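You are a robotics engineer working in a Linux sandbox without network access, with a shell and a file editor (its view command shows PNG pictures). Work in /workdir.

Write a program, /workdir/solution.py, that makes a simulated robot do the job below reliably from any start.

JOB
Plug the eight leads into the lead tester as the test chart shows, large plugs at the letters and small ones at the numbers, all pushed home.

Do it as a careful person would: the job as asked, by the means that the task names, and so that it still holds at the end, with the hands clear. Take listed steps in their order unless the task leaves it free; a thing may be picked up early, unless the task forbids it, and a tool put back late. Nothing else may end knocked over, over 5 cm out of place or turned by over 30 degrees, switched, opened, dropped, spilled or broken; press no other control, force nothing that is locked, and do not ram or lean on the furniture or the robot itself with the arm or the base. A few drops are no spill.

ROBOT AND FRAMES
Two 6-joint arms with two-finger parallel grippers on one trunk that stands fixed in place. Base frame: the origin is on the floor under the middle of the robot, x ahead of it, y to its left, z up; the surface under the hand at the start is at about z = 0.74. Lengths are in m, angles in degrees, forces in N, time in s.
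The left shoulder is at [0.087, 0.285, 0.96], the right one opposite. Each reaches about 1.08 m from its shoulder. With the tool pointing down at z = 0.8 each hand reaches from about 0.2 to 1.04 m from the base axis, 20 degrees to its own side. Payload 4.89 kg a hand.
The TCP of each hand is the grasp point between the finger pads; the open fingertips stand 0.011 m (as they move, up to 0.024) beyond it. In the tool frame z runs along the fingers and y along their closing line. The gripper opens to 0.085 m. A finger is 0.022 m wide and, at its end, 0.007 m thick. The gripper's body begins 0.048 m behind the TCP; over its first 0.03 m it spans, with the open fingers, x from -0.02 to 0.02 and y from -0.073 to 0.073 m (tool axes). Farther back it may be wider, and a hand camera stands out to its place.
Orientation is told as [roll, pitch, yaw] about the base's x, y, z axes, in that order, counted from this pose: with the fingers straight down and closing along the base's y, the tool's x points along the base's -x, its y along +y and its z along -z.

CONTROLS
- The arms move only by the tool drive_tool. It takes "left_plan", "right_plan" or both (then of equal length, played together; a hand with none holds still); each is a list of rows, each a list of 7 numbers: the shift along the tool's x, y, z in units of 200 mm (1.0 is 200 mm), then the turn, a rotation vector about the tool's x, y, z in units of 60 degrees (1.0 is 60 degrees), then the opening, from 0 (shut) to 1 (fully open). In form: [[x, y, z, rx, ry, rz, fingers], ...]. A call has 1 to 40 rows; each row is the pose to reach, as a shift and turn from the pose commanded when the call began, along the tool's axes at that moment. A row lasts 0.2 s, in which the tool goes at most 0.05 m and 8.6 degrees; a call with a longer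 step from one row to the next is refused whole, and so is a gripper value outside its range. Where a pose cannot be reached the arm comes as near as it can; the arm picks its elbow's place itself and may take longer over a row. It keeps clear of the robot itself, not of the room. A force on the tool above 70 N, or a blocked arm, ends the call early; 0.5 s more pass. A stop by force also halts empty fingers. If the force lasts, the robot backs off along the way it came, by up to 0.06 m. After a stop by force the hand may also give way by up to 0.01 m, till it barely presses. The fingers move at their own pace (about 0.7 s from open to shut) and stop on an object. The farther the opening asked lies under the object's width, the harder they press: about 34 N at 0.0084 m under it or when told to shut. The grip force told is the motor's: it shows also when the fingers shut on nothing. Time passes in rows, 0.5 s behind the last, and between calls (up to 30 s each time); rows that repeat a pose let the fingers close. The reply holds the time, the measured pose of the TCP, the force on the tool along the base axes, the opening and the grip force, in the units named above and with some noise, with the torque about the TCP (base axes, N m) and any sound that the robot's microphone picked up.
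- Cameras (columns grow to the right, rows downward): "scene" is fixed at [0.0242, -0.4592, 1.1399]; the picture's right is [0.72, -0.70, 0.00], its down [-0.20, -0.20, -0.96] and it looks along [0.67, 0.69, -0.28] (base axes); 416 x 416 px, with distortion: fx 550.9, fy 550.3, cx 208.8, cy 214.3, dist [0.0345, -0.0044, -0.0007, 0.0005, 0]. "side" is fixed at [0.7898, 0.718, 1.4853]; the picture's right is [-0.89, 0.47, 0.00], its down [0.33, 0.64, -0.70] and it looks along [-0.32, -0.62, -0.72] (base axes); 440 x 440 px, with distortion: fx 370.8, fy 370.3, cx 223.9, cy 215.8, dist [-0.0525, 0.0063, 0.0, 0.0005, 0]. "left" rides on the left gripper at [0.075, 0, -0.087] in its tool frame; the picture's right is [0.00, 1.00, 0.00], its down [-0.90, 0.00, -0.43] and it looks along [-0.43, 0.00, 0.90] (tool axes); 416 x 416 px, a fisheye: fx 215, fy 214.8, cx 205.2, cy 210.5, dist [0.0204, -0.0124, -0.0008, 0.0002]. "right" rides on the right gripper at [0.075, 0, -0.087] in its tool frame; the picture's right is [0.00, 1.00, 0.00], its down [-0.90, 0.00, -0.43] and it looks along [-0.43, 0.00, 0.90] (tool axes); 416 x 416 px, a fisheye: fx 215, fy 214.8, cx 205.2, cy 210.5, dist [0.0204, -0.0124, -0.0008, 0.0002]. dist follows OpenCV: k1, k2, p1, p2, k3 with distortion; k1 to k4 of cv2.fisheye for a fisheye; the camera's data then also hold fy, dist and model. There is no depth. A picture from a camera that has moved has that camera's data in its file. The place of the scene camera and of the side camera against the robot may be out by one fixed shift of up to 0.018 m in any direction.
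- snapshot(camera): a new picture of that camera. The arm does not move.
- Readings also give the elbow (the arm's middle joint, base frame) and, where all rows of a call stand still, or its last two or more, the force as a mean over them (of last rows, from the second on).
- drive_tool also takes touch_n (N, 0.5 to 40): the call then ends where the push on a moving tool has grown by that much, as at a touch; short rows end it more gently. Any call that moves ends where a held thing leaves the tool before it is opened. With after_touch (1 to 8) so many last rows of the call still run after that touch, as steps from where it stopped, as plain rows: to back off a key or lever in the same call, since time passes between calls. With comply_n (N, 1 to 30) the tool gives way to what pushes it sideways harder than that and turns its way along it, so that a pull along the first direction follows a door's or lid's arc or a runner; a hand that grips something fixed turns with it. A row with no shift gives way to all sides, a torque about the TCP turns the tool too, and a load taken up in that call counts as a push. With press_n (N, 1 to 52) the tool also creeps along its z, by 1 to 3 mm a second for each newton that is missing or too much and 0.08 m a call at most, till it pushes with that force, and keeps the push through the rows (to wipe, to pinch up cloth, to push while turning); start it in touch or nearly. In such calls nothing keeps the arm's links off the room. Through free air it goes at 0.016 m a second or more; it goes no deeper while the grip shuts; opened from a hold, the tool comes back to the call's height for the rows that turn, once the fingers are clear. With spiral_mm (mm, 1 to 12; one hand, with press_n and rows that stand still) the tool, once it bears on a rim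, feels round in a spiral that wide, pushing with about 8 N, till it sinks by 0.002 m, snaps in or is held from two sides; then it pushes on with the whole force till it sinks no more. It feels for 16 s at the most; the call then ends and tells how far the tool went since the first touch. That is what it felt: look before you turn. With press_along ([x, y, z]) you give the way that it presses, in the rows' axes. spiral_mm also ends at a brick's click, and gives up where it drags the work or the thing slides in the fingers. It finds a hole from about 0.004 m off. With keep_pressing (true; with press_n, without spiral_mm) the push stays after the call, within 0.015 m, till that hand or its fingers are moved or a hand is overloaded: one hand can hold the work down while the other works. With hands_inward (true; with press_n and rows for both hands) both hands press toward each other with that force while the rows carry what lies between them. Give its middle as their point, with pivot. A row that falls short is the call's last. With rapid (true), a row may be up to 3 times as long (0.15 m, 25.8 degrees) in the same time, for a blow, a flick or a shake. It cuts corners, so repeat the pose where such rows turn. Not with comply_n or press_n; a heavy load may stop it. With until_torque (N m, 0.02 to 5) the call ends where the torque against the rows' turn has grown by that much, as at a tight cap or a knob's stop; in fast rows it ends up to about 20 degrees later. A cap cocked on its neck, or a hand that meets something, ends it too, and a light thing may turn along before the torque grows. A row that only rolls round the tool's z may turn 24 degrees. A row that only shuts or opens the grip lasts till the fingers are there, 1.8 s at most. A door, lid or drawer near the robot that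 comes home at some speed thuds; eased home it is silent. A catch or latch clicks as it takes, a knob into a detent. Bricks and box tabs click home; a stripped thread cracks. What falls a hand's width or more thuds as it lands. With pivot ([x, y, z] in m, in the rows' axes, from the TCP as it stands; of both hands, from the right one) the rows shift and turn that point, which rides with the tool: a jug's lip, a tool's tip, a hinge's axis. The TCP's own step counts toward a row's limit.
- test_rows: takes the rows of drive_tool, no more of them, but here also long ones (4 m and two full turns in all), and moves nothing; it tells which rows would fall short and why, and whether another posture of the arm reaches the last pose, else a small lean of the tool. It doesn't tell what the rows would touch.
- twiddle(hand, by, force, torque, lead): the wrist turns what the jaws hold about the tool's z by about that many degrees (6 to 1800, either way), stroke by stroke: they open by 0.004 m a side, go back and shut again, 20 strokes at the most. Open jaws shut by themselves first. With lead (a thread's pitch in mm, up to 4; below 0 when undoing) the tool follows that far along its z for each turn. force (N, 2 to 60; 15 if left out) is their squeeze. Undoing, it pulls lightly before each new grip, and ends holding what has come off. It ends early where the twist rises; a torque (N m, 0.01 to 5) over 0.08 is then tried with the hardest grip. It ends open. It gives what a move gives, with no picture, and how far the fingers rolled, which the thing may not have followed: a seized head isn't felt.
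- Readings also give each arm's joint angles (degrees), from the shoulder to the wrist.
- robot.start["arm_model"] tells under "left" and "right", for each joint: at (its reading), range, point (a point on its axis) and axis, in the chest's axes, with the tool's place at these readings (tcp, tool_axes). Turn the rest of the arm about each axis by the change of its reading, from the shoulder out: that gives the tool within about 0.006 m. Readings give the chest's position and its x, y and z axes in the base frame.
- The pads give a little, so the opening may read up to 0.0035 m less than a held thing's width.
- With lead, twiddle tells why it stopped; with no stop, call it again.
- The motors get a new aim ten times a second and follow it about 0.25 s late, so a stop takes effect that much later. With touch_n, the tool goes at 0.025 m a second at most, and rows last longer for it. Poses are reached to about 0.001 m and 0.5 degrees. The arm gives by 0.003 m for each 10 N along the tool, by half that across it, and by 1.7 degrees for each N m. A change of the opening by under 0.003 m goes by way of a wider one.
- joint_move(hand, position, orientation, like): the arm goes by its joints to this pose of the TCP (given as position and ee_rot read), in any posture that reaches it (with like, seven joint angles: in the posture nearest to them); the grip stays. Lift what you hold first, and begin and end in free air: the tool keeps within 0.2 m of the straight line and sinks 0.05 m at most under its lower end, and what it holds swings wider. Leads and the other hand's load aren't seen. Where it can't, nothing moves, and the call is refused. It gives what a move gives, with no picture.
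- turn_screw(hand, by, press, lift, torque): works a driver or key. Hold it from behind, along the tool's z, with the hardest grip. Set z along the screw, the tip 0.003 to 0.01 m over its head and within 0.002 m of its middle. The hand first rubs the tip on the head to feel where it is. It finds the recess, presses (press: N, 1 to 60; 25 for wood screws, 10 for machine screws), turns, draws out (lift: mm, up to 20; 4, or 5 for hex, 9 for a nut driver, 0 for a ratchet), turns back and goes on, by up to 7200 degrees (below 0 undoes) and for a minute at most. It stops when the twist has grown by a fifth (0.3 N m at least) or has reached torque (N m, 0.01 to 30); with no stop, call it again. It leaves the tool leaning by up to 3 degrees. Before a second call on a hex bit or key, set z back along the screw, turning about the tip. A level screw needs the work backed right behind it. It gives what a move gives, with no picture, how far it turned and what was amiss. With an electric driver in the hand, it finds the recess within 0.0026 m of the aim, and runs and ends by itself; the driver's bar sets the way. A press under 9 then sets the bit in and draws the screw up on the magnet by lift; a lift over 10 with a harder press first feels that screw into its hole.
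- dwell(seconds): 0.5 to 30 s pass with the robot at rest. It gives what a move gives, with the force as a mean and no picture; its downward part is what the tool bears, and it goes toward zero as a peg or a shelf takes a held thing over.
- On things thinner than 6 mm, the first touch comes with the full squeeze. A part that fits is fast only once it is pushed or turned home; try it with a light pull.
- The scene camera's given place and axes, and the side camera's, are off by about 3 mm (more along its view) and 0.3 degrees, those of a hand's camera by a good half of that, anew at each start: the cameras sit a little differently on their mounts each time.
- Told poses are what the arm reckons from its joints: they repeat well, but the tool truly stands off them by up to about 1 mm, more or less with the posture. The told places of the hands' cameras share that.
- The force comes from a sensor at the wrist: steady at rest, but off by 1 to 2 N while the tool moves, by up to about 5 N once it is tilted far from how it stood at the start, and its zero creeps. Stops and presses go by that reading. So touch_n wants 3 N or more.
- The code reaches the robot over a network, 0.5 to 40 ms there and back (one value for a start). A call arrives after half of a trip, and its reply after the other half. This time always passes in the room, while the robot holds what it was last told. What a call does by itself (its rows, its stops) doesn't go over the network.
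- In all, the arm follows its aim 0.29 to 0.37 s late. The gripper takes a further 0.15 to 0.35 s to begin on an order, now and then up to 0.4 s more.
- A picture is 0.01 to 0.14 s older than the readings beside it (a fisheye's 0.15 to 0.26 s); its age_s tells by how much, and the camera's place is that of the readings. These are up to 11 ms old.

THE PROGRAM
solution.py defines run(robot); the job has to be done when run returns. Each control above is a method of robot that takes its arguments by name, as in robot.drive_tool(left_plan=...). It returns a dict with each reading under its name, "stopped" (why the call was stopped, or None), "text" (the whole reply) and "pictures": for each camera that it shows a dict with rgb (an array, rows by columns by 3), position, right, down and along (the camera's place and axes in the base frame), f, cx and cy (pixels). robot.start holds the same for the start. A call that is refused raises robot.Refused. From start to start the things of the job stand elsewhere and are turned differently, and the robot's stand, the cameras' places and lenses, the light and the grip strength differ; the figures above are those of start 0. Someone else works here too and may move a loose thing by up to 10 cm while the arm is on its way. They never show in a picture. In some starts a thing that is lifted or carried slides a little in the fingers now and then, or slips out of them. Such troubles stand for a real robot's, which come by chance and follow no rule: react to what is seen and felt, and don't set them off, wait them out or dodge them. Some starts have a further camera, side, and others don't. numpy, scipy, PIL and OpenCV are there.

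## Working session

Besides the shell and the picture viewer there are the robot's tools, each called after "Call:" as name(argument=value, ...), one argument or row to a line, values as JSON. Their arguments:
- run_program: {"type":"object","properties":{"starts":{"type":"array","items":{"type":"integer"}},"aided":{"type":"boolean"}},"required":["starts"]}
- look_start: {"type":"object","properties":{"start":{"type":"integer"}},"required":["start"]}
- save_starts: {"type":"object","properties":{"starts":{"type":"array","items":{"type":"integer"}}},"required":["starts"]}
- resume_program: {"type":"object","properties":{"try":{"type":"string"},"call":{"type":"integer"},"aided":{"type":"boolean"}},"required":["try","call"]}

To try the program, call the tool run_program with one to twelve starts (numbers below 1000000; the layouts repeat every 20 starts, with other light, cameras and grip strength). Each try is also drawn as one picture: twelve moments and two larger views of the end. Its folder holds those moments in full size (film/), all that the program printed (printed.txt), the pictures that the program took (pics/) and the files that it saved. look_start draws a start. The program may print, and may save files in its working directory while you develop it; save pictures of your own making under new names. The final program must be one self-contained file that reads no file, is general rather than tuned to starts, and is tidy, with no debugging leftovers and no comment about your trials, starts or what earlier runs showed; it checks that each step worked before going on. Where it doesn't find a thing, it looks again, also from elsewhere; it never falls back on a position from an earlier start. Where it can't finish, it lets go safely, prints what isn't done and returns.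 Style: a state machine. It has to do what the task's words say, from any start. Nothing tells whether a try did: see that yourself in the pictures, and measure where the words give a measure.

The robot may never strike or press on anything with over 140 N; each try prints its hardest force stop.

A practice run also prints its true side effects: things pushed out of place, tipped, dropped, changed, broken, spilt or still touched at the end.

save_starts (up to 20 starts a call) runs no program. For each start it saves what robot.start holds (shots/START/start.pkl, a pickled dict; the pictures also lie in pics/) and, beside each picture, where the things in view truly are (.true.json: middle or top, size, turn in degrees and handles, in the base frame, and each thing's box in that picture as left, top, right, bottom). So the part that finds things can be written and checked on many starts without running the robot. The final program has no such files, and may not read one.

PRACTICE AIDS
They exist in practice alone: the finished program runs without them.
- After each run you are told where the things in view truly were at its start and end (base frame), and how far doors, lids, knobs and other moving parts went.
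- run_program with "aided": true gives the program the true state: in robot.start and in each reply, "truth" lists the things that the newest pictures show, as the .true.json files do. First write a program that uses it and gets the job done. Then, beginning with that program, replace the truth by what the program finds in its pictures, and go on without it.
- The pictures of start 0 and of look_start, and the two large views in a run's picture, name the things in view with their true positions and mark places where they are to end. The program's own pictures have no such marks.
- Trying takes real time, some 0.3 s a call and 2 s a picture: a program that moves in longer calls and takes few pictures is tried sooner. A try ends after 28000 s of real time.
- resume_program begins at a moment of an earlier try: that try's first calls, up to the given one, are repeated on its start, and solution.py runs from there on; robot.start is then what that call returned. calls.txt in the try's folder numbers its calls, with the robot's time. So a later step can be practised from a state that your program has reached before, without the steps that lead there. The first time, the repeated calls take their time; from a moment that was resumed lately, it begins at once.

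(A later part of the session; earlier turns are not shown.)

View /workdir/v/a.png

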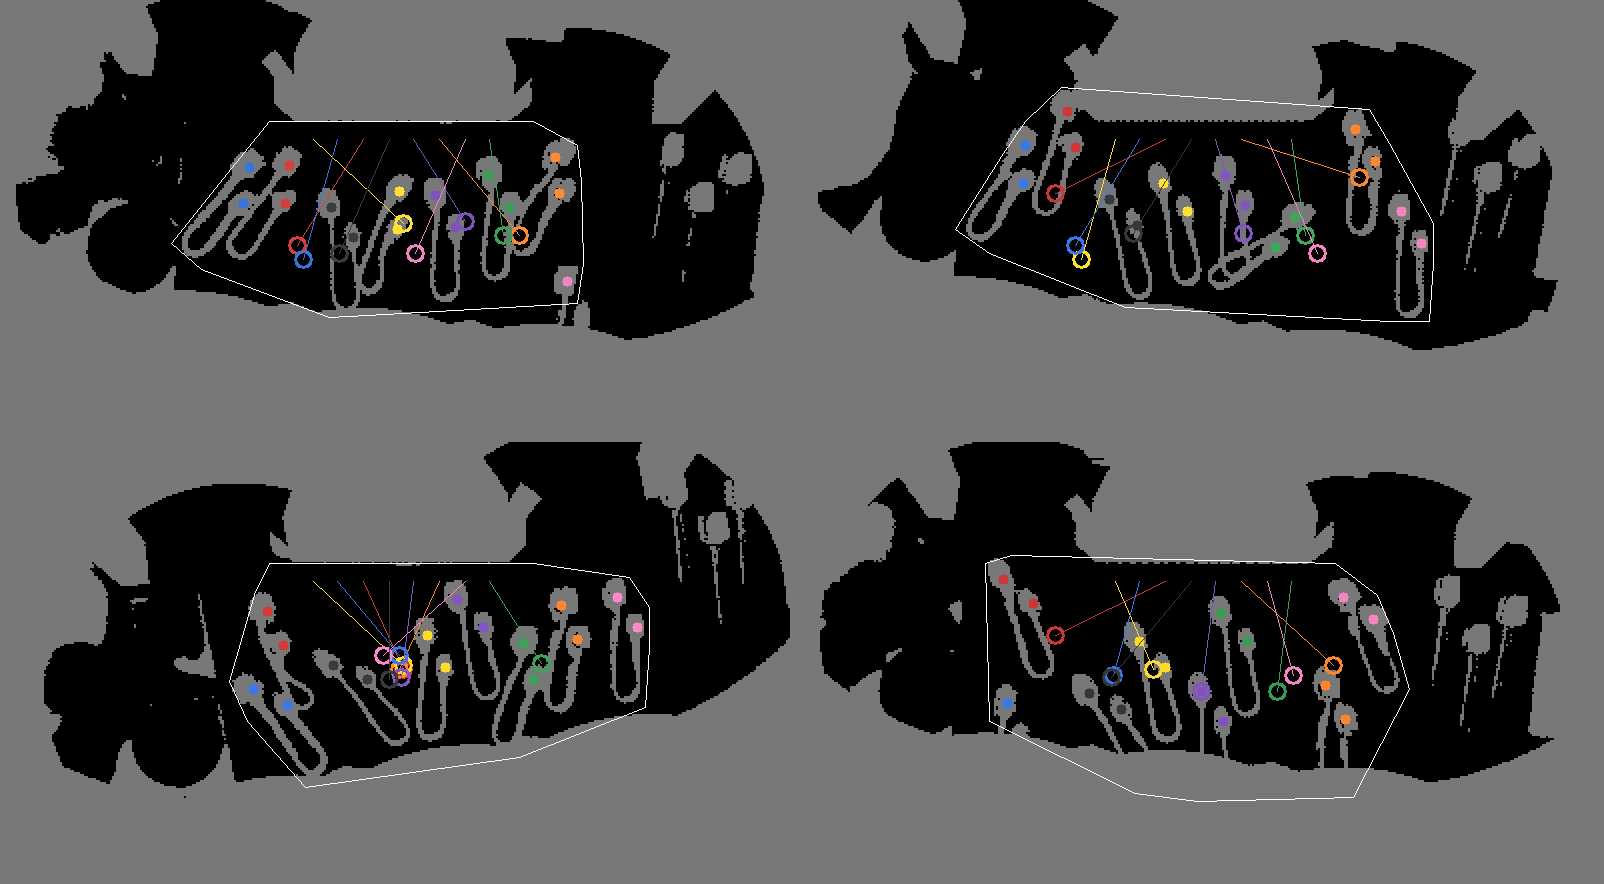

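```bash
cd /workdir; ls; wc -l src/*; cat build.sh; cat src/a_geom.py src/b_tester.py
```

```text
__pycache__
build.sh
dev
pics
runs
shots
solution.py
src
start0
v
  121 src/a_geom.py
  122 src/b_tester.py
   69 src/c_chart.py
  231 src/d_plugs.py
   78 src/e_hand.py
  351 src/f_job.py
  972 total
#!/bin/bash
# build.sh [final]
cd /workdir
if [ "$1" = final ]; then
  cat src/[a-f]_*.py | grep -v 'dbg(\|DEBUG' > solution.py
else
  (cat src/a_*.py dev/dbg.py src/[b-f]_*.py) > solution.py
fi
python -m py_compile solution.py && wc -l solution.py
import collections
import functools
import itertools
import math

import cv2
import numpy as np
from scipy.optimize import least_squares, linear_sum_assignment
from scipy.spatial.transform import Rotation
from scipy.special import ndtr

TABLE = 0.74
UP = np.array([0.0, 0.0, 1.0])


# ---------------------------------------------------------------- geometry and cameras

def turned(yaw=0.0, pitch=0.0, roll=0.0):
    """Axes (ahead, left, up) as columns, turned by the given degrees."""
    return Rotation.from_euler("xyz", [roll, pitch, yaw], degrees=True).as_matrix()


def heading(axes):
    return math.degrees(math.atan2(axes[1, 0], axes[0, 0]))


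def wrap(angle):
    return (angle + 180.0) % 360.0 - 180.0


class Frame:
    """A place with axes (ahead, left, up)."""

    def __init__(self, origin, axes):
        self.origin, self.axes = np.array(origin, float), axes

    def at(self, ahead=0.0, left=0.0, up=0.0):
        return self.world(np.stack(np.broadcast_arrays(ahead, left, up), -1))

    def world(self, local):
        return self.origin + local @ self.axes.T

    def local(self, point):
        return (point - self.origin) @ self.axes

    @property
    def yaw(self):
        return heading(self.axes)


# What the open gripper hides in its own camera's picture: (right, down) from the centre, in focal lengths.
GRIPPER_HALF = np.array([(0.0, 0.56), (0.20, 0.55), (0.33, 0.61), (0.40, 0.49), (0.30, 0.26), (0.34, 0.11),
                         (0.45, 0.11), (0.58, 0.31), (0.78, 0.34), (1.10, 0.80), (1.10, 1.10), (0.0, 1.10)])


class View:
    """One picture of a hand camera. `mount` is the camera's shift and turn off its told place."""

    def __init__(self, picture, mount):
        self.rgb = np.asarray(picture["rgb"], np.float32)
        self.grey = self.rgb.mean(2)
        self.told = np.array(picture["position"], float)
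        u, _, vt = np.linalg.svd(np.array([picture["right"], picture["down"], picture["along"]], float))
        self.told_axes = u @ vt
        self.focal = np.array([picture["f"], picture["fy"]], float)
        self.centre = np.array([picture["cx"], picture["cy"]], float)
        self.dist = np.array(picture["dist"], float)
        self.remount(mount)
        self.clear = np.zeros(self.rgb.shape[:2], np.uint8)
        cv2.circle(self.clear, tuple(int(c) for c in self.centre), int(1.05 * self.focal[0]), 1, -1)
        for side in (-1, 1):
            cv2.fillPoly(self.clear, [np.int32(GRIPPER_HALF * [side, 1] * self.focal + self.centre)], 0)

    def remount(self, mount):
        self.position = self.told + mount[:3] @ self.told_axes
        self.axes = Rotation.from_rotvec(mount[3:]).as_matrix() @ self.told_axes

    def stretch(self, angle):
        return 1 + angle ** 2 * np.polyval(self.dist[::-1], angle ** 2)

    def project(self, points):
        q = (points - self.position) @ self.axes.T
        radius = np.hypot(q[..., 0], q[..., 1]) + 1e-12
        angle = np.arctan2(radius, q[..., 2])
        return q[..., :2] * (angle * self.stretch(angle) / radius)[..., None] * self.focal + self.centre

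    def rays(self, pixels):
        m = (pixels - self.centre) / self.focal
        radius = np.linalg.norm(m, axis=-1) + 1e-12
        angle = radius / self.stretch(radius / self.stretch(radius))
        return np.concatenate([m * (np.sin(angle) / radius)[..., None], np.cos(angle)[..., None]], -1) @ self.axes

    def sample(self, points, image=None):
        """The picture's values where these points (a grid) show."""
        pixels = self.project(points).astype(np.float32)
        return cv2.remap(self.rgb if image is None else image, pixels[..., 0], pixels[..., 1], cv2.INTER_LINEAR)


def span(half, step):
    count = int(round(half / step))
    return np.arange(-count, count + 1) * step


def soft_box(a, b, size_a, size_b, blur):
    """A blurred rectangle about the origin, on the grid of a (rows) and b (columns)."""
    def band(x, size):
        return ndtr((x + size / 2) / blur) - ndtr((x - size / 2) / blur)
    return np.outer(band(a, size_a), band(b, size_b)).astype(np.float32)


def best_match(image, template):
    """Correlation and (row, column) offset from the image's middle at which the template fits best."""
    score = cv2.matchTemplate(image, template, cv2.TM_CCOEFF_NORMED)
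    _, top, _, (col, row) = cv2.minMaxLoc(score)
    place = np.array([row, col], float)
    if not (0 < row < score.shape[0] - 1 and 0 < col < score.shape[1] - 1):
        return 0.0, place * 0
    for axis, (lo, hi) in enumerate([(score[row - 1, col], score[row + 1, col]),
                                     (score[row, col - 1], score[row, col + 1])]):
        place[axis] += 0.5 * (hi - lo) / (2 * top - lo - hi + 1e-9)
    return top, place - (np.array(score.shape) - 1) / 2


# ---------------------------------------------------------------- the tester

# The tester's frame lies on the table under the middle of the lower row, with "ahead" into the sockets.
SOCKETS = 8
PITCH = 0.038
TESTER_HALF = 0.159
TESTER_DEPTH = 0.102
FACE = {"large": 0.0, "small": 0.034}
SOCKET_HEIGHT = {"large": 0.0212, "small": 0.0674}
TIER_HEIGHT = {"large": 0.0447, "small": 0.0927}
HOLE = {"large": (0.0092, 0.015), "small": (0.0076, 0.0106)}
LABEL_AHEAD = 0.0154
LABELS = {"large": "ABCDEFGH", "small": "12345678"}
# Each sign as strokes through points of a 9 x 9 grid, a point being two digits: rightward, downward.
STROKES = {"A": "084088 2666", "B": "0060726304 0464858768080400", "C": "82603012041638688786",
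           "D": "0050728476580800", "E": "80000888 0474", "F": "800008 0474", "G": "8260301204163868868555",
           "H": "0008 8088 0484", "1": "024048 0888", "2": "022060820708 0888", "3": "012060826334 346486682807",
           "4": "68600686", "5": "70100453856828 2807", "6": "71603003062868866404", "7": "00804438",
           "8": "3412306072548668280634 3454"}
MOUNT_SPREAD = np.array([0.002] * 3 + [0.0035] * 3)


def socket_place(kind, index):
    return np.array([FACE[kind], ((SOCKETS - 1) / 2 - index) * PITCH, SOCKET_HEIGHT[kind]])


def label_place(kind, index):
    return socket_place(kind, index) * [1, 1, 0] + [LABEL_AHEAD, 0, TIER_HEIGHT[kind]]


def drawn_sign(sign):
    """A sign as large as on the tester, at half a millimetre a pixel."""
    ink = np.zeros((164, 196), np.uint8)
    pitch = [12.0 if sign.isalpha() else 8.5, 13.5]
    strokes = [np.int32((np.reshape([int(c) for c in stroke], (-1, 2)) - 4) * pitch + [98, 82])
               for stroke in STROKES[sign].split()]
    return cv2.resize(np.float32(cv2.polylines(ink, strokes, False, 1, 24)), (49, 41), interpolation=cv2.INTER_AREA)


def spot_tester(view):
    """The tester's rough frame, from the two dark label strips on its tiers; None if they don't show."""
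    step = 0.002
    ahead, left = span(0.0175, step), span(TESTER_HALF, step)
    strip = 1 - soft_box(ahead, left, 0.0235, 0.312, step)
    for index in range(SOCKETS):
        strip += 0.55 * soft_box(ahead, left - socket_place("large", index)[1], 0.016, 0.013, step)
    middle = view.position + (view.axes[2] - 0.3 * view.axes[1]) * (view.position[2] - TABLE)
    grid = span(0.42, step)

    def search(yaw):
        frame = Frame([middle[0], middle[1], TABLE], turned(yaw))
        score = sum(cv2.matchTemplate(
            view.sample(frame.at(grid[:, None] + FACE[kind] + LABEL_AHEAD, grid[None], TIER_HEIGHT[kind]), view.grey),
            strip, cv2.TM_CCOEFF_NORMED) for kind in FACE) / 2
        _, top, _, (col, row) = cv2.minMaxLoc(score)
        return top, Frame(frame.at(grid[row + len(ahead) // 2], grid[col + len(left) // 2]), frame.axes)

    _, frame = max((search(yaw) for yaw in range(-60, 61, 3)), key=lambda found: found[0])
    score, frame = max((search(frame.yaw + d) for d in span(2, 0.5)), key=lambda found: found[0])
    return frame if score > 0.5 else None


def spot_socket(view, tester, kind, index, reach=0.008):
    """The pixel of an empty socket that shows near its expected place, or None."""
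    step = 0.0005
    socket = Frame(tester.world(socket_place(kind, index)), tester.axes)
    sight = socket.local(view.position)
    if -sight[0] < 0.3 * np.linalg.norm(sight):
        return None
    blur = 0.8 * np.linalg.norm(sight) / view.focal[0]
    up, left = span(0.0125, step), span(0.0155, step)
    template = (soft_box(up, left, 0.0156, 0.0211, blur) - soft_box(up, left, 0.020, 0.0255, blur)
                - soft_box(up, left, *HOLE[kind], blur))
    seen = view.sample(socket.at(0, span(0.0155 + reach, step)[None], span(0.0125 + reach, step)[:, None]), view.grey)
    score, (up, left) = best_match(seen, template)
    return view.project(socket.at(0, left * step, up * step)) if score > 0.78 else None


def spot_label(view, tester, kind, index, reach=0.008):
    """The pixel of a socket's letter or number that shows near its expected place, or None."""
    step = 0.0005
    label = Frame(tester.world(label_place(kind, index)), tester.axes)
    sight = label.local(view.position)
    if sight[2] < 0.4 * np.linalg.norm(sight):
        return None
    blur = 0.9 * np.linalg.norm(sight) / view.focal[0] / step
    template = cv2.GaussianBlur(drawn_sign(LABELS[kind][index]), (0, 0), blur, borderType=cv2.BORDER_CONSTANT)
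    seen = view.sample(label.at(-span(0.010 + reach, step)[:, None], -span(0.012 + reach, step)[None]), view.grey)
    score, (back, right) = best_match(seen, template)
    DEBUG.setdefault('s', []).append((LABELS[kind][index], score, -back * 0.5, -right * 0.5))
    return view.project(label.at(-back * step, -right * step)) if score > 0.75 else None


def spot_marks(view, tester):
    """The empty sockets and the labels that show: each one's place on the tester, its pixel, and how sure that is."""
    marks = [(place(kind, index), spot(view, tester, kind, index), spread)
             for place, spot, spread in ((socket_place, spot_socket, 0.3), (label_place, spot_label, 1.0))
             for kind in FACE for index in range(SOCKETS)]
    return [mark for mark in marks if mark[1] is not None]


def fit_tester(sightings, tester, mount=None):
    """Fits the tester's frame to marks seen in views, and the camera's mount unless it is given.

    Returns the frame, the mount and the typical miss, relative to how sure the marks are.
    """
    def unpack(x):
        return Frame(tester.origin + x[:3], turned(tester.yaw + math.degrees(x[3]))), x[4:] if mount is None else mount

    def misses(x):
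        frame, trial = unpack(x)
        out = []
        for view, marks in sightings:
            view.remount(trial)
            out += [(view.project(frame.world(place)) - pixel) / spread for place, pixel, spread in marks]
        return np.concatenate([np.ravel(out), [(frame.origin[2] - TABLE) / 0.001],
                               x[4:] / MOUNT_SPREAD[:len(x) - 4]])

    fit = least_squares(misses, np.zeros(10 if mount is None else 4), loss="soft_l1", x_scale=0.001)
    return *unpack(fit.x), float(np.median(np.abs(misses(fit.x))))
```

```bash
cd /workdir; cat src/c_chart.py src/d_plugs.py
```

```text
# ---------------------------------------------------------------- the chart

SIGN_COLUMN = {"large": 0.315, "small": 0.585}   # right of a cell's swatch, as a share of the cell's width
CELLS = np.array([(column, row) for column in range(2) for row in range(4)], np.float32)


def sign_shape(ink):
    """A sign's ink, brought to a common place and size."""
    m = cv2.moments(ink)
    grid = span(2.4, 0.15).astype(np.float32)
    x = m["m10"] / m["m00"] + grid * math.sqrt(m["mu20"] / m["m00"])
    y = m["m01"] / m["m00"] + grid * math.sqrt(m["mu02"] / m["m00"])
    shape = cv2.GaussianBlur(cv2.remap(ink, *np.meshgrid(np.float32(x), np.float32(y)), cv2.INTER_LINEAR), (0, 0), 1.0)
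    shape -= shape.mean()
    return shape.ravel() / np.linalg.norm(shape)


def find_swatches(sheet):
    """The map from (column, row) of the chart's cells to their swatches' pixels in an upright picture."""
    darkest = sheet.min(2)
    paper = cv2.morphologyEx(cv2.GaussianBlur(darkest, (0, 0), 1), cv2.MORPH_CLOSE, np.ones((31, 21)))
    solid = cv2.morphologyEx(np.uint8(darkest < 0.75 * paper), cv2.MORPH_OPEN, np.ones((7, 29)))
    _, _, boxes, middles = cv2.connectedComponentsWithStats(solid)
    spots = [middle for (_, _, wide, high, area), middle in zip(boxes, middles)
             if 42 < wide < 100 and area < 0.33 * wide ** 2 and area > 0.6 * wide * high]
    best, best_miss = None, 2.5
    for chosen in itertools.islice(itertools.combinations(sorted(spots, key=lambda p: p[0]), len(CELLS)), 4000):
        chosen = np.float32(sorted(chosen[:4], key=lambda p: p[1]) + sorted(chosen[4:], key=lambda p: p[1]))
        grid, _ = cv2.findHomography(CELLS, chosen)
        if grid is not None:
            miss = np.abs(cv2.perspectiveTransform(CELLS[None], grid)[0] - chosen).max()
            if miss < best_miss:
                best, best_miss = grid, miss
    return best


def read_chart(view, tester):
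    """Reads the chart behind the tester.

    Returns the paper's colour and, for each lead, its colour relative to the paper and its two sockets;
    None if the chart isn't legible in this view.
    """
    stand = Frame(tester.at(0.17, 0, 0.12), turned(heading(view.axes[2:].T), 15))
    sheet = view.sample(stand.at(0, -span(0.36, 0.001)[None], -span(0.18, 0.001)[:, None]))
    grid = find_swatches(sheet)
    if grid is None:
        return None

    def cut(cell, right, down, half_wide, half_high):
        places = np.stack(np.meshgrid(right + span(half_wide, 0.005), down + span(half_high, 0.022)), -1) + cell
        pixels = np.float32(cv2.perspectiveTransform(places, grid))
        return cv2.remap(sheet, pixels[..., 0], pixels[..., 1], cv2.INTER_LINEAR)

    papers = np.array([np.median(cut(cell, 0.46, 0.2, 0.02, 0.25), (0, 1)) for cell in CELLS])
    colours = np.array([np.median(cut(cell, 0, 0, 0.12, 0.06), (0, 1)) for cell in CELLS]) / papers
    sockets = {}
    for kind, signs in LABELS.items():
        shapes = []
        for cell in CELLS:
            grey = cut(cell, SIGN_COLUMN[kind], 0.19, 0.11, 0.44).mean(2)
            dark, light = np.percentile(grey, [3, 85])
            shapes.append(sign_shape(np.float32(np.clip((light - grey) / (light - dark + 1) - 0.3, 1e-6, 0.6))))
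        likeness = np.array(shapes) @ np.array([sign_shape(drawn_sign(sign)) for sign in signs]).T
        rows, sockets[kind] = linear_sum_assignment(-likeness)
        if likeness[rows, sockets[kind]].min() < 0.6:
            return None
    return np.median(papers, 0), colours, sockets


# ---------------------------------------------------------------- the plugs

# A plug's frame lies in the middle of its body, with "ahead" toward the nose. Sizes: length, width, height.
BODY = {"large": np.array([0.026, 0.020, 0.015]), "small": np.array([0.022, 0.015, 0.012])}
NOSE = {"large": np.array([0.010, 0.014, 0.008]), "small": np.array([0.008, 0.009, 0.0065])}
BOOT = np.array([0.010, 0.007, 0.007])
TABLE_COLOUR = np.array([0.72, 0.55, 0.44])     # relative to a plug's white
SQUARE = np.array([(0.5, -0.5, -0.5), (0.5, 0.5, -0.5), (0.5, 0.5, 0.5), (0.5, -0.5, 0.5)])
BOX = np.array([np.roll(SQUARE, axis, 1) for axis in range(3)])      # one face across each axis


def plug_boxes(kind):
    """Middles and sizes of a plug's nose, body and boot."""
    sizes = np.array([NOSE[kind], BODY[kind], BOOT])
    return np.outer((sizes[:, 0] + BODY[kind][0]) / 2 * [1, 0, -1], [1, 0, 0]), sizes


class Sight:
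    """A view prepared for finding plugs.

    Its whiteness is 0 on the table, lit or shaded, and about 1 on a plug; `taken` marks all that isn't bare table.
    """

    def __init__(self, view, white):
        self.view = view
        self.colour = np.float32(view.rgb / white)
        red, green, blue = cv2.split(cv2.GaussianBlur(self.colour, (0, 0), 1.2) + 1e-3)
        wood = np.float32((0.45 * red < blue) & (blue < 0.84 * red) & (blue < 0.97 * green) & (green < 0.93 * red)
                          & (view.clear > 0))
        wood = cv2.erode(wood, np.ones((3, 3)))

        def on_table(values):
            total = sum(weight * cv2.GaussianBlur(np.dstack([values * wood, wood]), (0, 0), blur)
                        for weight, blur in ((1, 7), (0.02, 30))) + 1e-6
            return total[..., 0] / total[..., 1]

        tint, self.light = np.minimum(on_table(blue / red), 0.85), on_table(red)
        strongest = np.where(view.rgb.max(2) > 250, self.colour[..., 0], self.colour.max(2))
        self.whiteness = np.clip((self.colour.min(2) - tint * strongest) / (1.35 * (1 - tint) * self.light), 0, 2)
        table = np.dstack([np.ones_like(red), on_table(green / red), tint])
        off_colour = np.linalg.norm(np.cross(cv2.GaussianBlur(self.colour, (0, 0), 0.9), table), axis=2)
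        dark = 1 - red / cv2.morphologyEx(red, cv2.MORPH_CLOSE, np.ones((9, 9)))
        self.taken = np.float32((off_colour > 0.14 * self.light) | (dark > 0.2))


class Patch:
    """The surroundings of a point in a sight, as a small pinhole picture."""

    def __init__(self, sight, point, half=0.036):
        view = sight.view
        self.eye = view.position
        self.distance = np.linalg.norm(point - self.eye)
        along = (point - self.eye) / self.distance
        right = np.cross(view.axes[1], along)
        right /= np.linalg.norm(right)
        self.axes = np.array([right, np.cross(along, right), along])
        self.step = max(0.0008, 0.9 * self.distance / view.focal[0])
        grid = span(half, self.step)
        pixels = np.stack(np.meshgrid(grid, grid), -1)
        points = point + pixels @ self.axes[:2]
        self.pixels = pixels.reshape(-1, 2)
        self.whiteness = view.sample(points, sight.whiteness).ravel()
        self.colour = view.sample(points, sight.colour).reshape(-1, 3)
        self.clear = view.sample(points, view.clear).ravel() > 0

    def project(self, points):
        q = (points - self.eye) @ self.axes.T
        return q[..., :2] / q[..., 2:] * self.distance

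    def draw(self, kind, frame, pixels, blur=1.0):
        """A plug's share of each pixel: that of its white faces across each of its axes, and that of its boot."""
        middles, sizes = plug_boxes(kind)
        eye = frame.local(self.eye)
        facing = np.where(eye > middles, 1, -1)
        corners = self.project(frame.world(middles[:, None, None] + BOX * (sizes * facing)[:, None, None]))
        inward = (np.roll(corners, -1, 2) - corners) @ [[0, -1], [1, 0]] * facing.prod(1)[:, None, None, None]
        inward /= np.linalg.norm(inward, axis=-1, keepdims=True) * 1.15 * blur * self.step
        edges = np.tanh(np.float32(inward) @ np.float32(pixels.T) - np.float32((corners * inward).sum(-1))[..., None])
        nose, body, boot = (np.maximum(edges[:, :, 0] + edges[:, :, 2], 0)
                            * np.maximum(edges[:, :, 1] + edges[:, :, 3], 0) / 4)

        def over(front, back):
            return back * np.maximum(1 - front.sum(0), 0)

        if eye[0] < -BODY[kind][0] / 2:
            return over(boot, body + 0.85 * over(body, nose)), boot.sum(0)
        white = 0.85 * nose + over(nose, body) if eye[0] > BODY[kind][0] / 2 else body + 0.85 * over(body, nose)
        return white, over(white, boot).sum(0)

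    def zone(self, kind, frame):
        """The pixels on and closely round a plug."""
        return self.draw(kind, frame, self.pixels, 0.003 / self.step)[0].sum(0) > 0.04


def shading(frame, eye):
    """How bright a plug's faces usually are."""
    return 0.65 + 0.35 * np.sign(frame.local(eye)) * frame.axes[2]


class Plug:
    """A plug as fitted to patches. Its pose is (x, y, z, yaw, pitch, roll)."""

    def __init__(self, kind, pose, patches, spread):
        """`spread` tells how far each figure of the pose may lie from the given one; 0 keeps it."""
        self.kind, self.pose = kind, np.array(pose, float)
        spread = np.array(spread, float)
        first, free = self.pose.copy(), spread > 0
        self.likeness, self.miss, self.colour = 0.0, np.inf, np.zeros(3)
        for _ in range(2):
            zones = [patch.zone(kind, self.frame) & patch.clear for patch in patches]
            if min(zone.sum() for zone in zones) < 100:
                return

            def misses(x):
                self.pose[free] = first[free] + (x - 10) * spread[free]
                return np.concatenate([np.subtract(*self.compare(*pair)) for pair in zip(patches, zones)] + [0.15 * (x - 10)])

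            fit = least_squares(misses, 10 + (self.pose - first)[free] / spread[free], loss="soft_l1", f_scale=0.15,
                                diff_step=0.001, xtol=2e-4, ftol=2e-4, max_nfev=20)
        self.miss = float(np.abs(misses(fit.x)).mean())
        self.likeness = min(np.corrcoef(*self.compare(*pair))[0, 1] for pair in zip(patches, zones))
        self.colour = np.mean([self.boot_colour(patch) for patch in patches], 0)

    @property
    def frame(self):
        return Frame(self.pose[:3], turned(*self.pose[3:]))

    def compare(self, patch, zone):
        """The whiteness as seen and as drawn, each face of the drawing about as bright as it is seen."""
        frame = self.frame
        faces, seen = patch.draw(self.kind, frame, patch.pixels[zone])[0], patch.whiteness[zone]
        usual = shading(frame, patch.eye)
        seen = seen / max(seen @ (usual @ faces) / (np.sum((usual @ faces) ** 2) + 1e-6), 0.55)
        return seen, np.linalg.solve(faces @ faces.T + 3 * np.eye(3), faces @ seen + 3 * usual) @ faces

    def boot_colour(self, patch):
        faces, boot = patch.draw(self.kind, self.frame, patch.pixels, 1.5)
        top = faces[np.argmax(shading(self.frame, patch.eye))]
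        return np.average(patch.colour, 0, boot ** 6 + 1e-20) / np.average(patch.colour, 0, top ** 6 + 1e-20)


def likely_poses(patch, point):
    """For each kind, how well the best pose lying flat near the point suits the patch, and that pose."""
    margin = int(0.008 / patch.step)
    side = math.isqrt(len(patch.pixels))
    pixels = patch.pixels.reshape(side, side, 2)[margin:-margin, margin:-margin]
    seen = (patch.whiteness * patch.clear).reshape(side, side)
    for kind in BODY:
        middle = patch.eye + (point - patch.eye) * (TABLE + BODY[kind][2] / 2 - patch.eye[2]) / (point - patch.eye)[2]
        tries = []
        for yaw in range(-180, 180, 12):
            frame = Frame(middle, turned(yaw))
            drawn = shading(frame, patch.eye) @ patch.draw(kind, frame, pixels.reshape(-1, 2), 1.2)[0]
            drawn = np.float32(drawn.reshape(pixels.shape[:2]))
            zone = np.float32(cv2.GaussianBlur(drawn, (0, 0), 0.003 / patch.step) > 0.04)
            score = cv2.matchTemplate(seen, drawn, cv2.TM_CCOEFF_NORMED, mask=zone)
            _, top, _, (col, row) = cv2.minMaxLoc(np.nan_to_num(score, nan=0, posinf=0, neginf=0))
            ray = middle - patch.eye + (np.array([col, row]) - margin) * patch.step @ patch.axes[:2]
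            tries.append((top, [*(patch.eye + ray * (middle - patch.eye)[2] / ray[2]), yaw, 0, 0]))
        yield kind, *max(tries)


def white_spots(sight, tester, near, radius):
    """Points on the table, off the tester, where something white of a plug's size lies."""
    step = 0.002
    grid = span(radius, step)
    points = Frame([*near[:2], TABLE + 0.007], turned()).at(grid[:, None], grid[None])
    white = sight.view.sample(points, np.minimum(sight.whiteness, 1) * sight.view.clear)
    blob = cv2.GaussianBlur(white, (0, 0), 0.004 / step)
    wide = cv2.blur(np.float32(white > 0.4), (35, 35))
    local = tester.local(points)
    off_tester = (local[..., 0] < -0.03) | (np.abs(local[..., 1]) > TESTER_HALF + 0.008)
    peaks = (blob == cv2.dilate(blob, np.ones((7, 7)))) & (blob > 0.5) & (wide < 0.55) & off_tester
    return points[peaks & (np.hypot(grid[:, None], grid[None]) < radius)]


def lead_of(colour, colours):
    """Which of the chart's colours a boot has, allowing for shade and for blur with the table; None if none."""
    shade, blend = np.linspace(0.6, 1.1, 11)[:, None, None, None], np.linspace(0, 0.35, 8)[:, None, None]
    miss = np.linalg.norm(shade * (colours + blend * (TABLE_COLOUR - colours)) - colour, axis=-1).min((0, 1))
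    return int(np.argmin(miss)) if miss.min() < 0.11 else None


def find_plugs(sight, tester, colours, near, radius):
    """The plugs that lie on the table round a point, by (lead, kind)."""
    found = {}
    for spot in white_spots(sight, tester, near, radius):
        patch = Patch(sight, spot)
        kind, score, pose = max(likely_poses(patch, spot), key=lambda likely: likely[1])
        plug = Plug(kind, pose, [patch], [0.003, 0.003, 0, 10, 0, 0])
        key = lead_of(plug.colour, colours) if plug.likeness > 0.8 else None, kind
        dbg('    spot', spot[:2].round(3), kind, round(score, 2), round(plug.likeness, 2), np.round(getattr(plug, 'colour', 0), 2), key[0], round(plug.pose[3]))
        if key[0] is not None and (key not in found or found[key].likeness < plug.likeness):
            found[key] = plug
    return found


class Ground:
    """A map of the table in front of the tester: where something was last seen lying."""

    STEP = 0.003

    def __init__(self, tester):
        self.frame = Frame(tester.at(-0.15), tester.axes)
        self.points = self.frame.at(span(0.33, self.STEP)[:, None], span(0.6, self.STEP)[None], 0.002)
        self.taken = np.ones(self.points.shape[:2], bool)
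        self.on_table = [tester.at(0, side * (TESTER_HALF + 0.04)) for side in (-1, 1)]

    def update(self, sight):
        view = sight.view
        shown = np.linalg.norm(self.points - view.position, axis=-1) < 1.5 * (view.position[2] - TABLE)
        shown &= view.sample(self.points, view.clear) > 0
        self.taken[shown] = view.sample(self.points, sight.taken)[shown] > 0.4

    def cells(self, points):
        """(Column, row) of each point."""
        size = np.array(self.taken.shape[::-1])
        return np.int32(np.clip(self.frame.local(np.array(points))[..., 1::-1] / self.STEP + size / 2, 0, size - 1))

    def room(self, lifted, plugs):
        """A function that tells how much bare table surrounds points, once the outlined lead is lifted off."""
        free = np.uint8(~self.taken)
        cv2.fillConvexPoly(free, cv2.convexHull(self.cells(lifted)), 1)
        for plug in plugs:
            cv2.circle(free, self.cells(plug.pose[:3]).tolist(), int(0.018 / self.STEP), 0, -1)
        inside = cv2.fillConvexPoly(np.zeros_like(free), cv2.convexHull(self.cells(self.on_table)), 1)
        room = np.minimum(cv2.distanceTransform(free, cv2.DIST_L2, 3) * self.STEP,
                          (cv2.distanceTransform(inside, cv2.DIST_L2, 3) * self.STEP + 0.015) * inside)
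        return lambda points: room[tuple(self.cells(points).T[::-1])]
```

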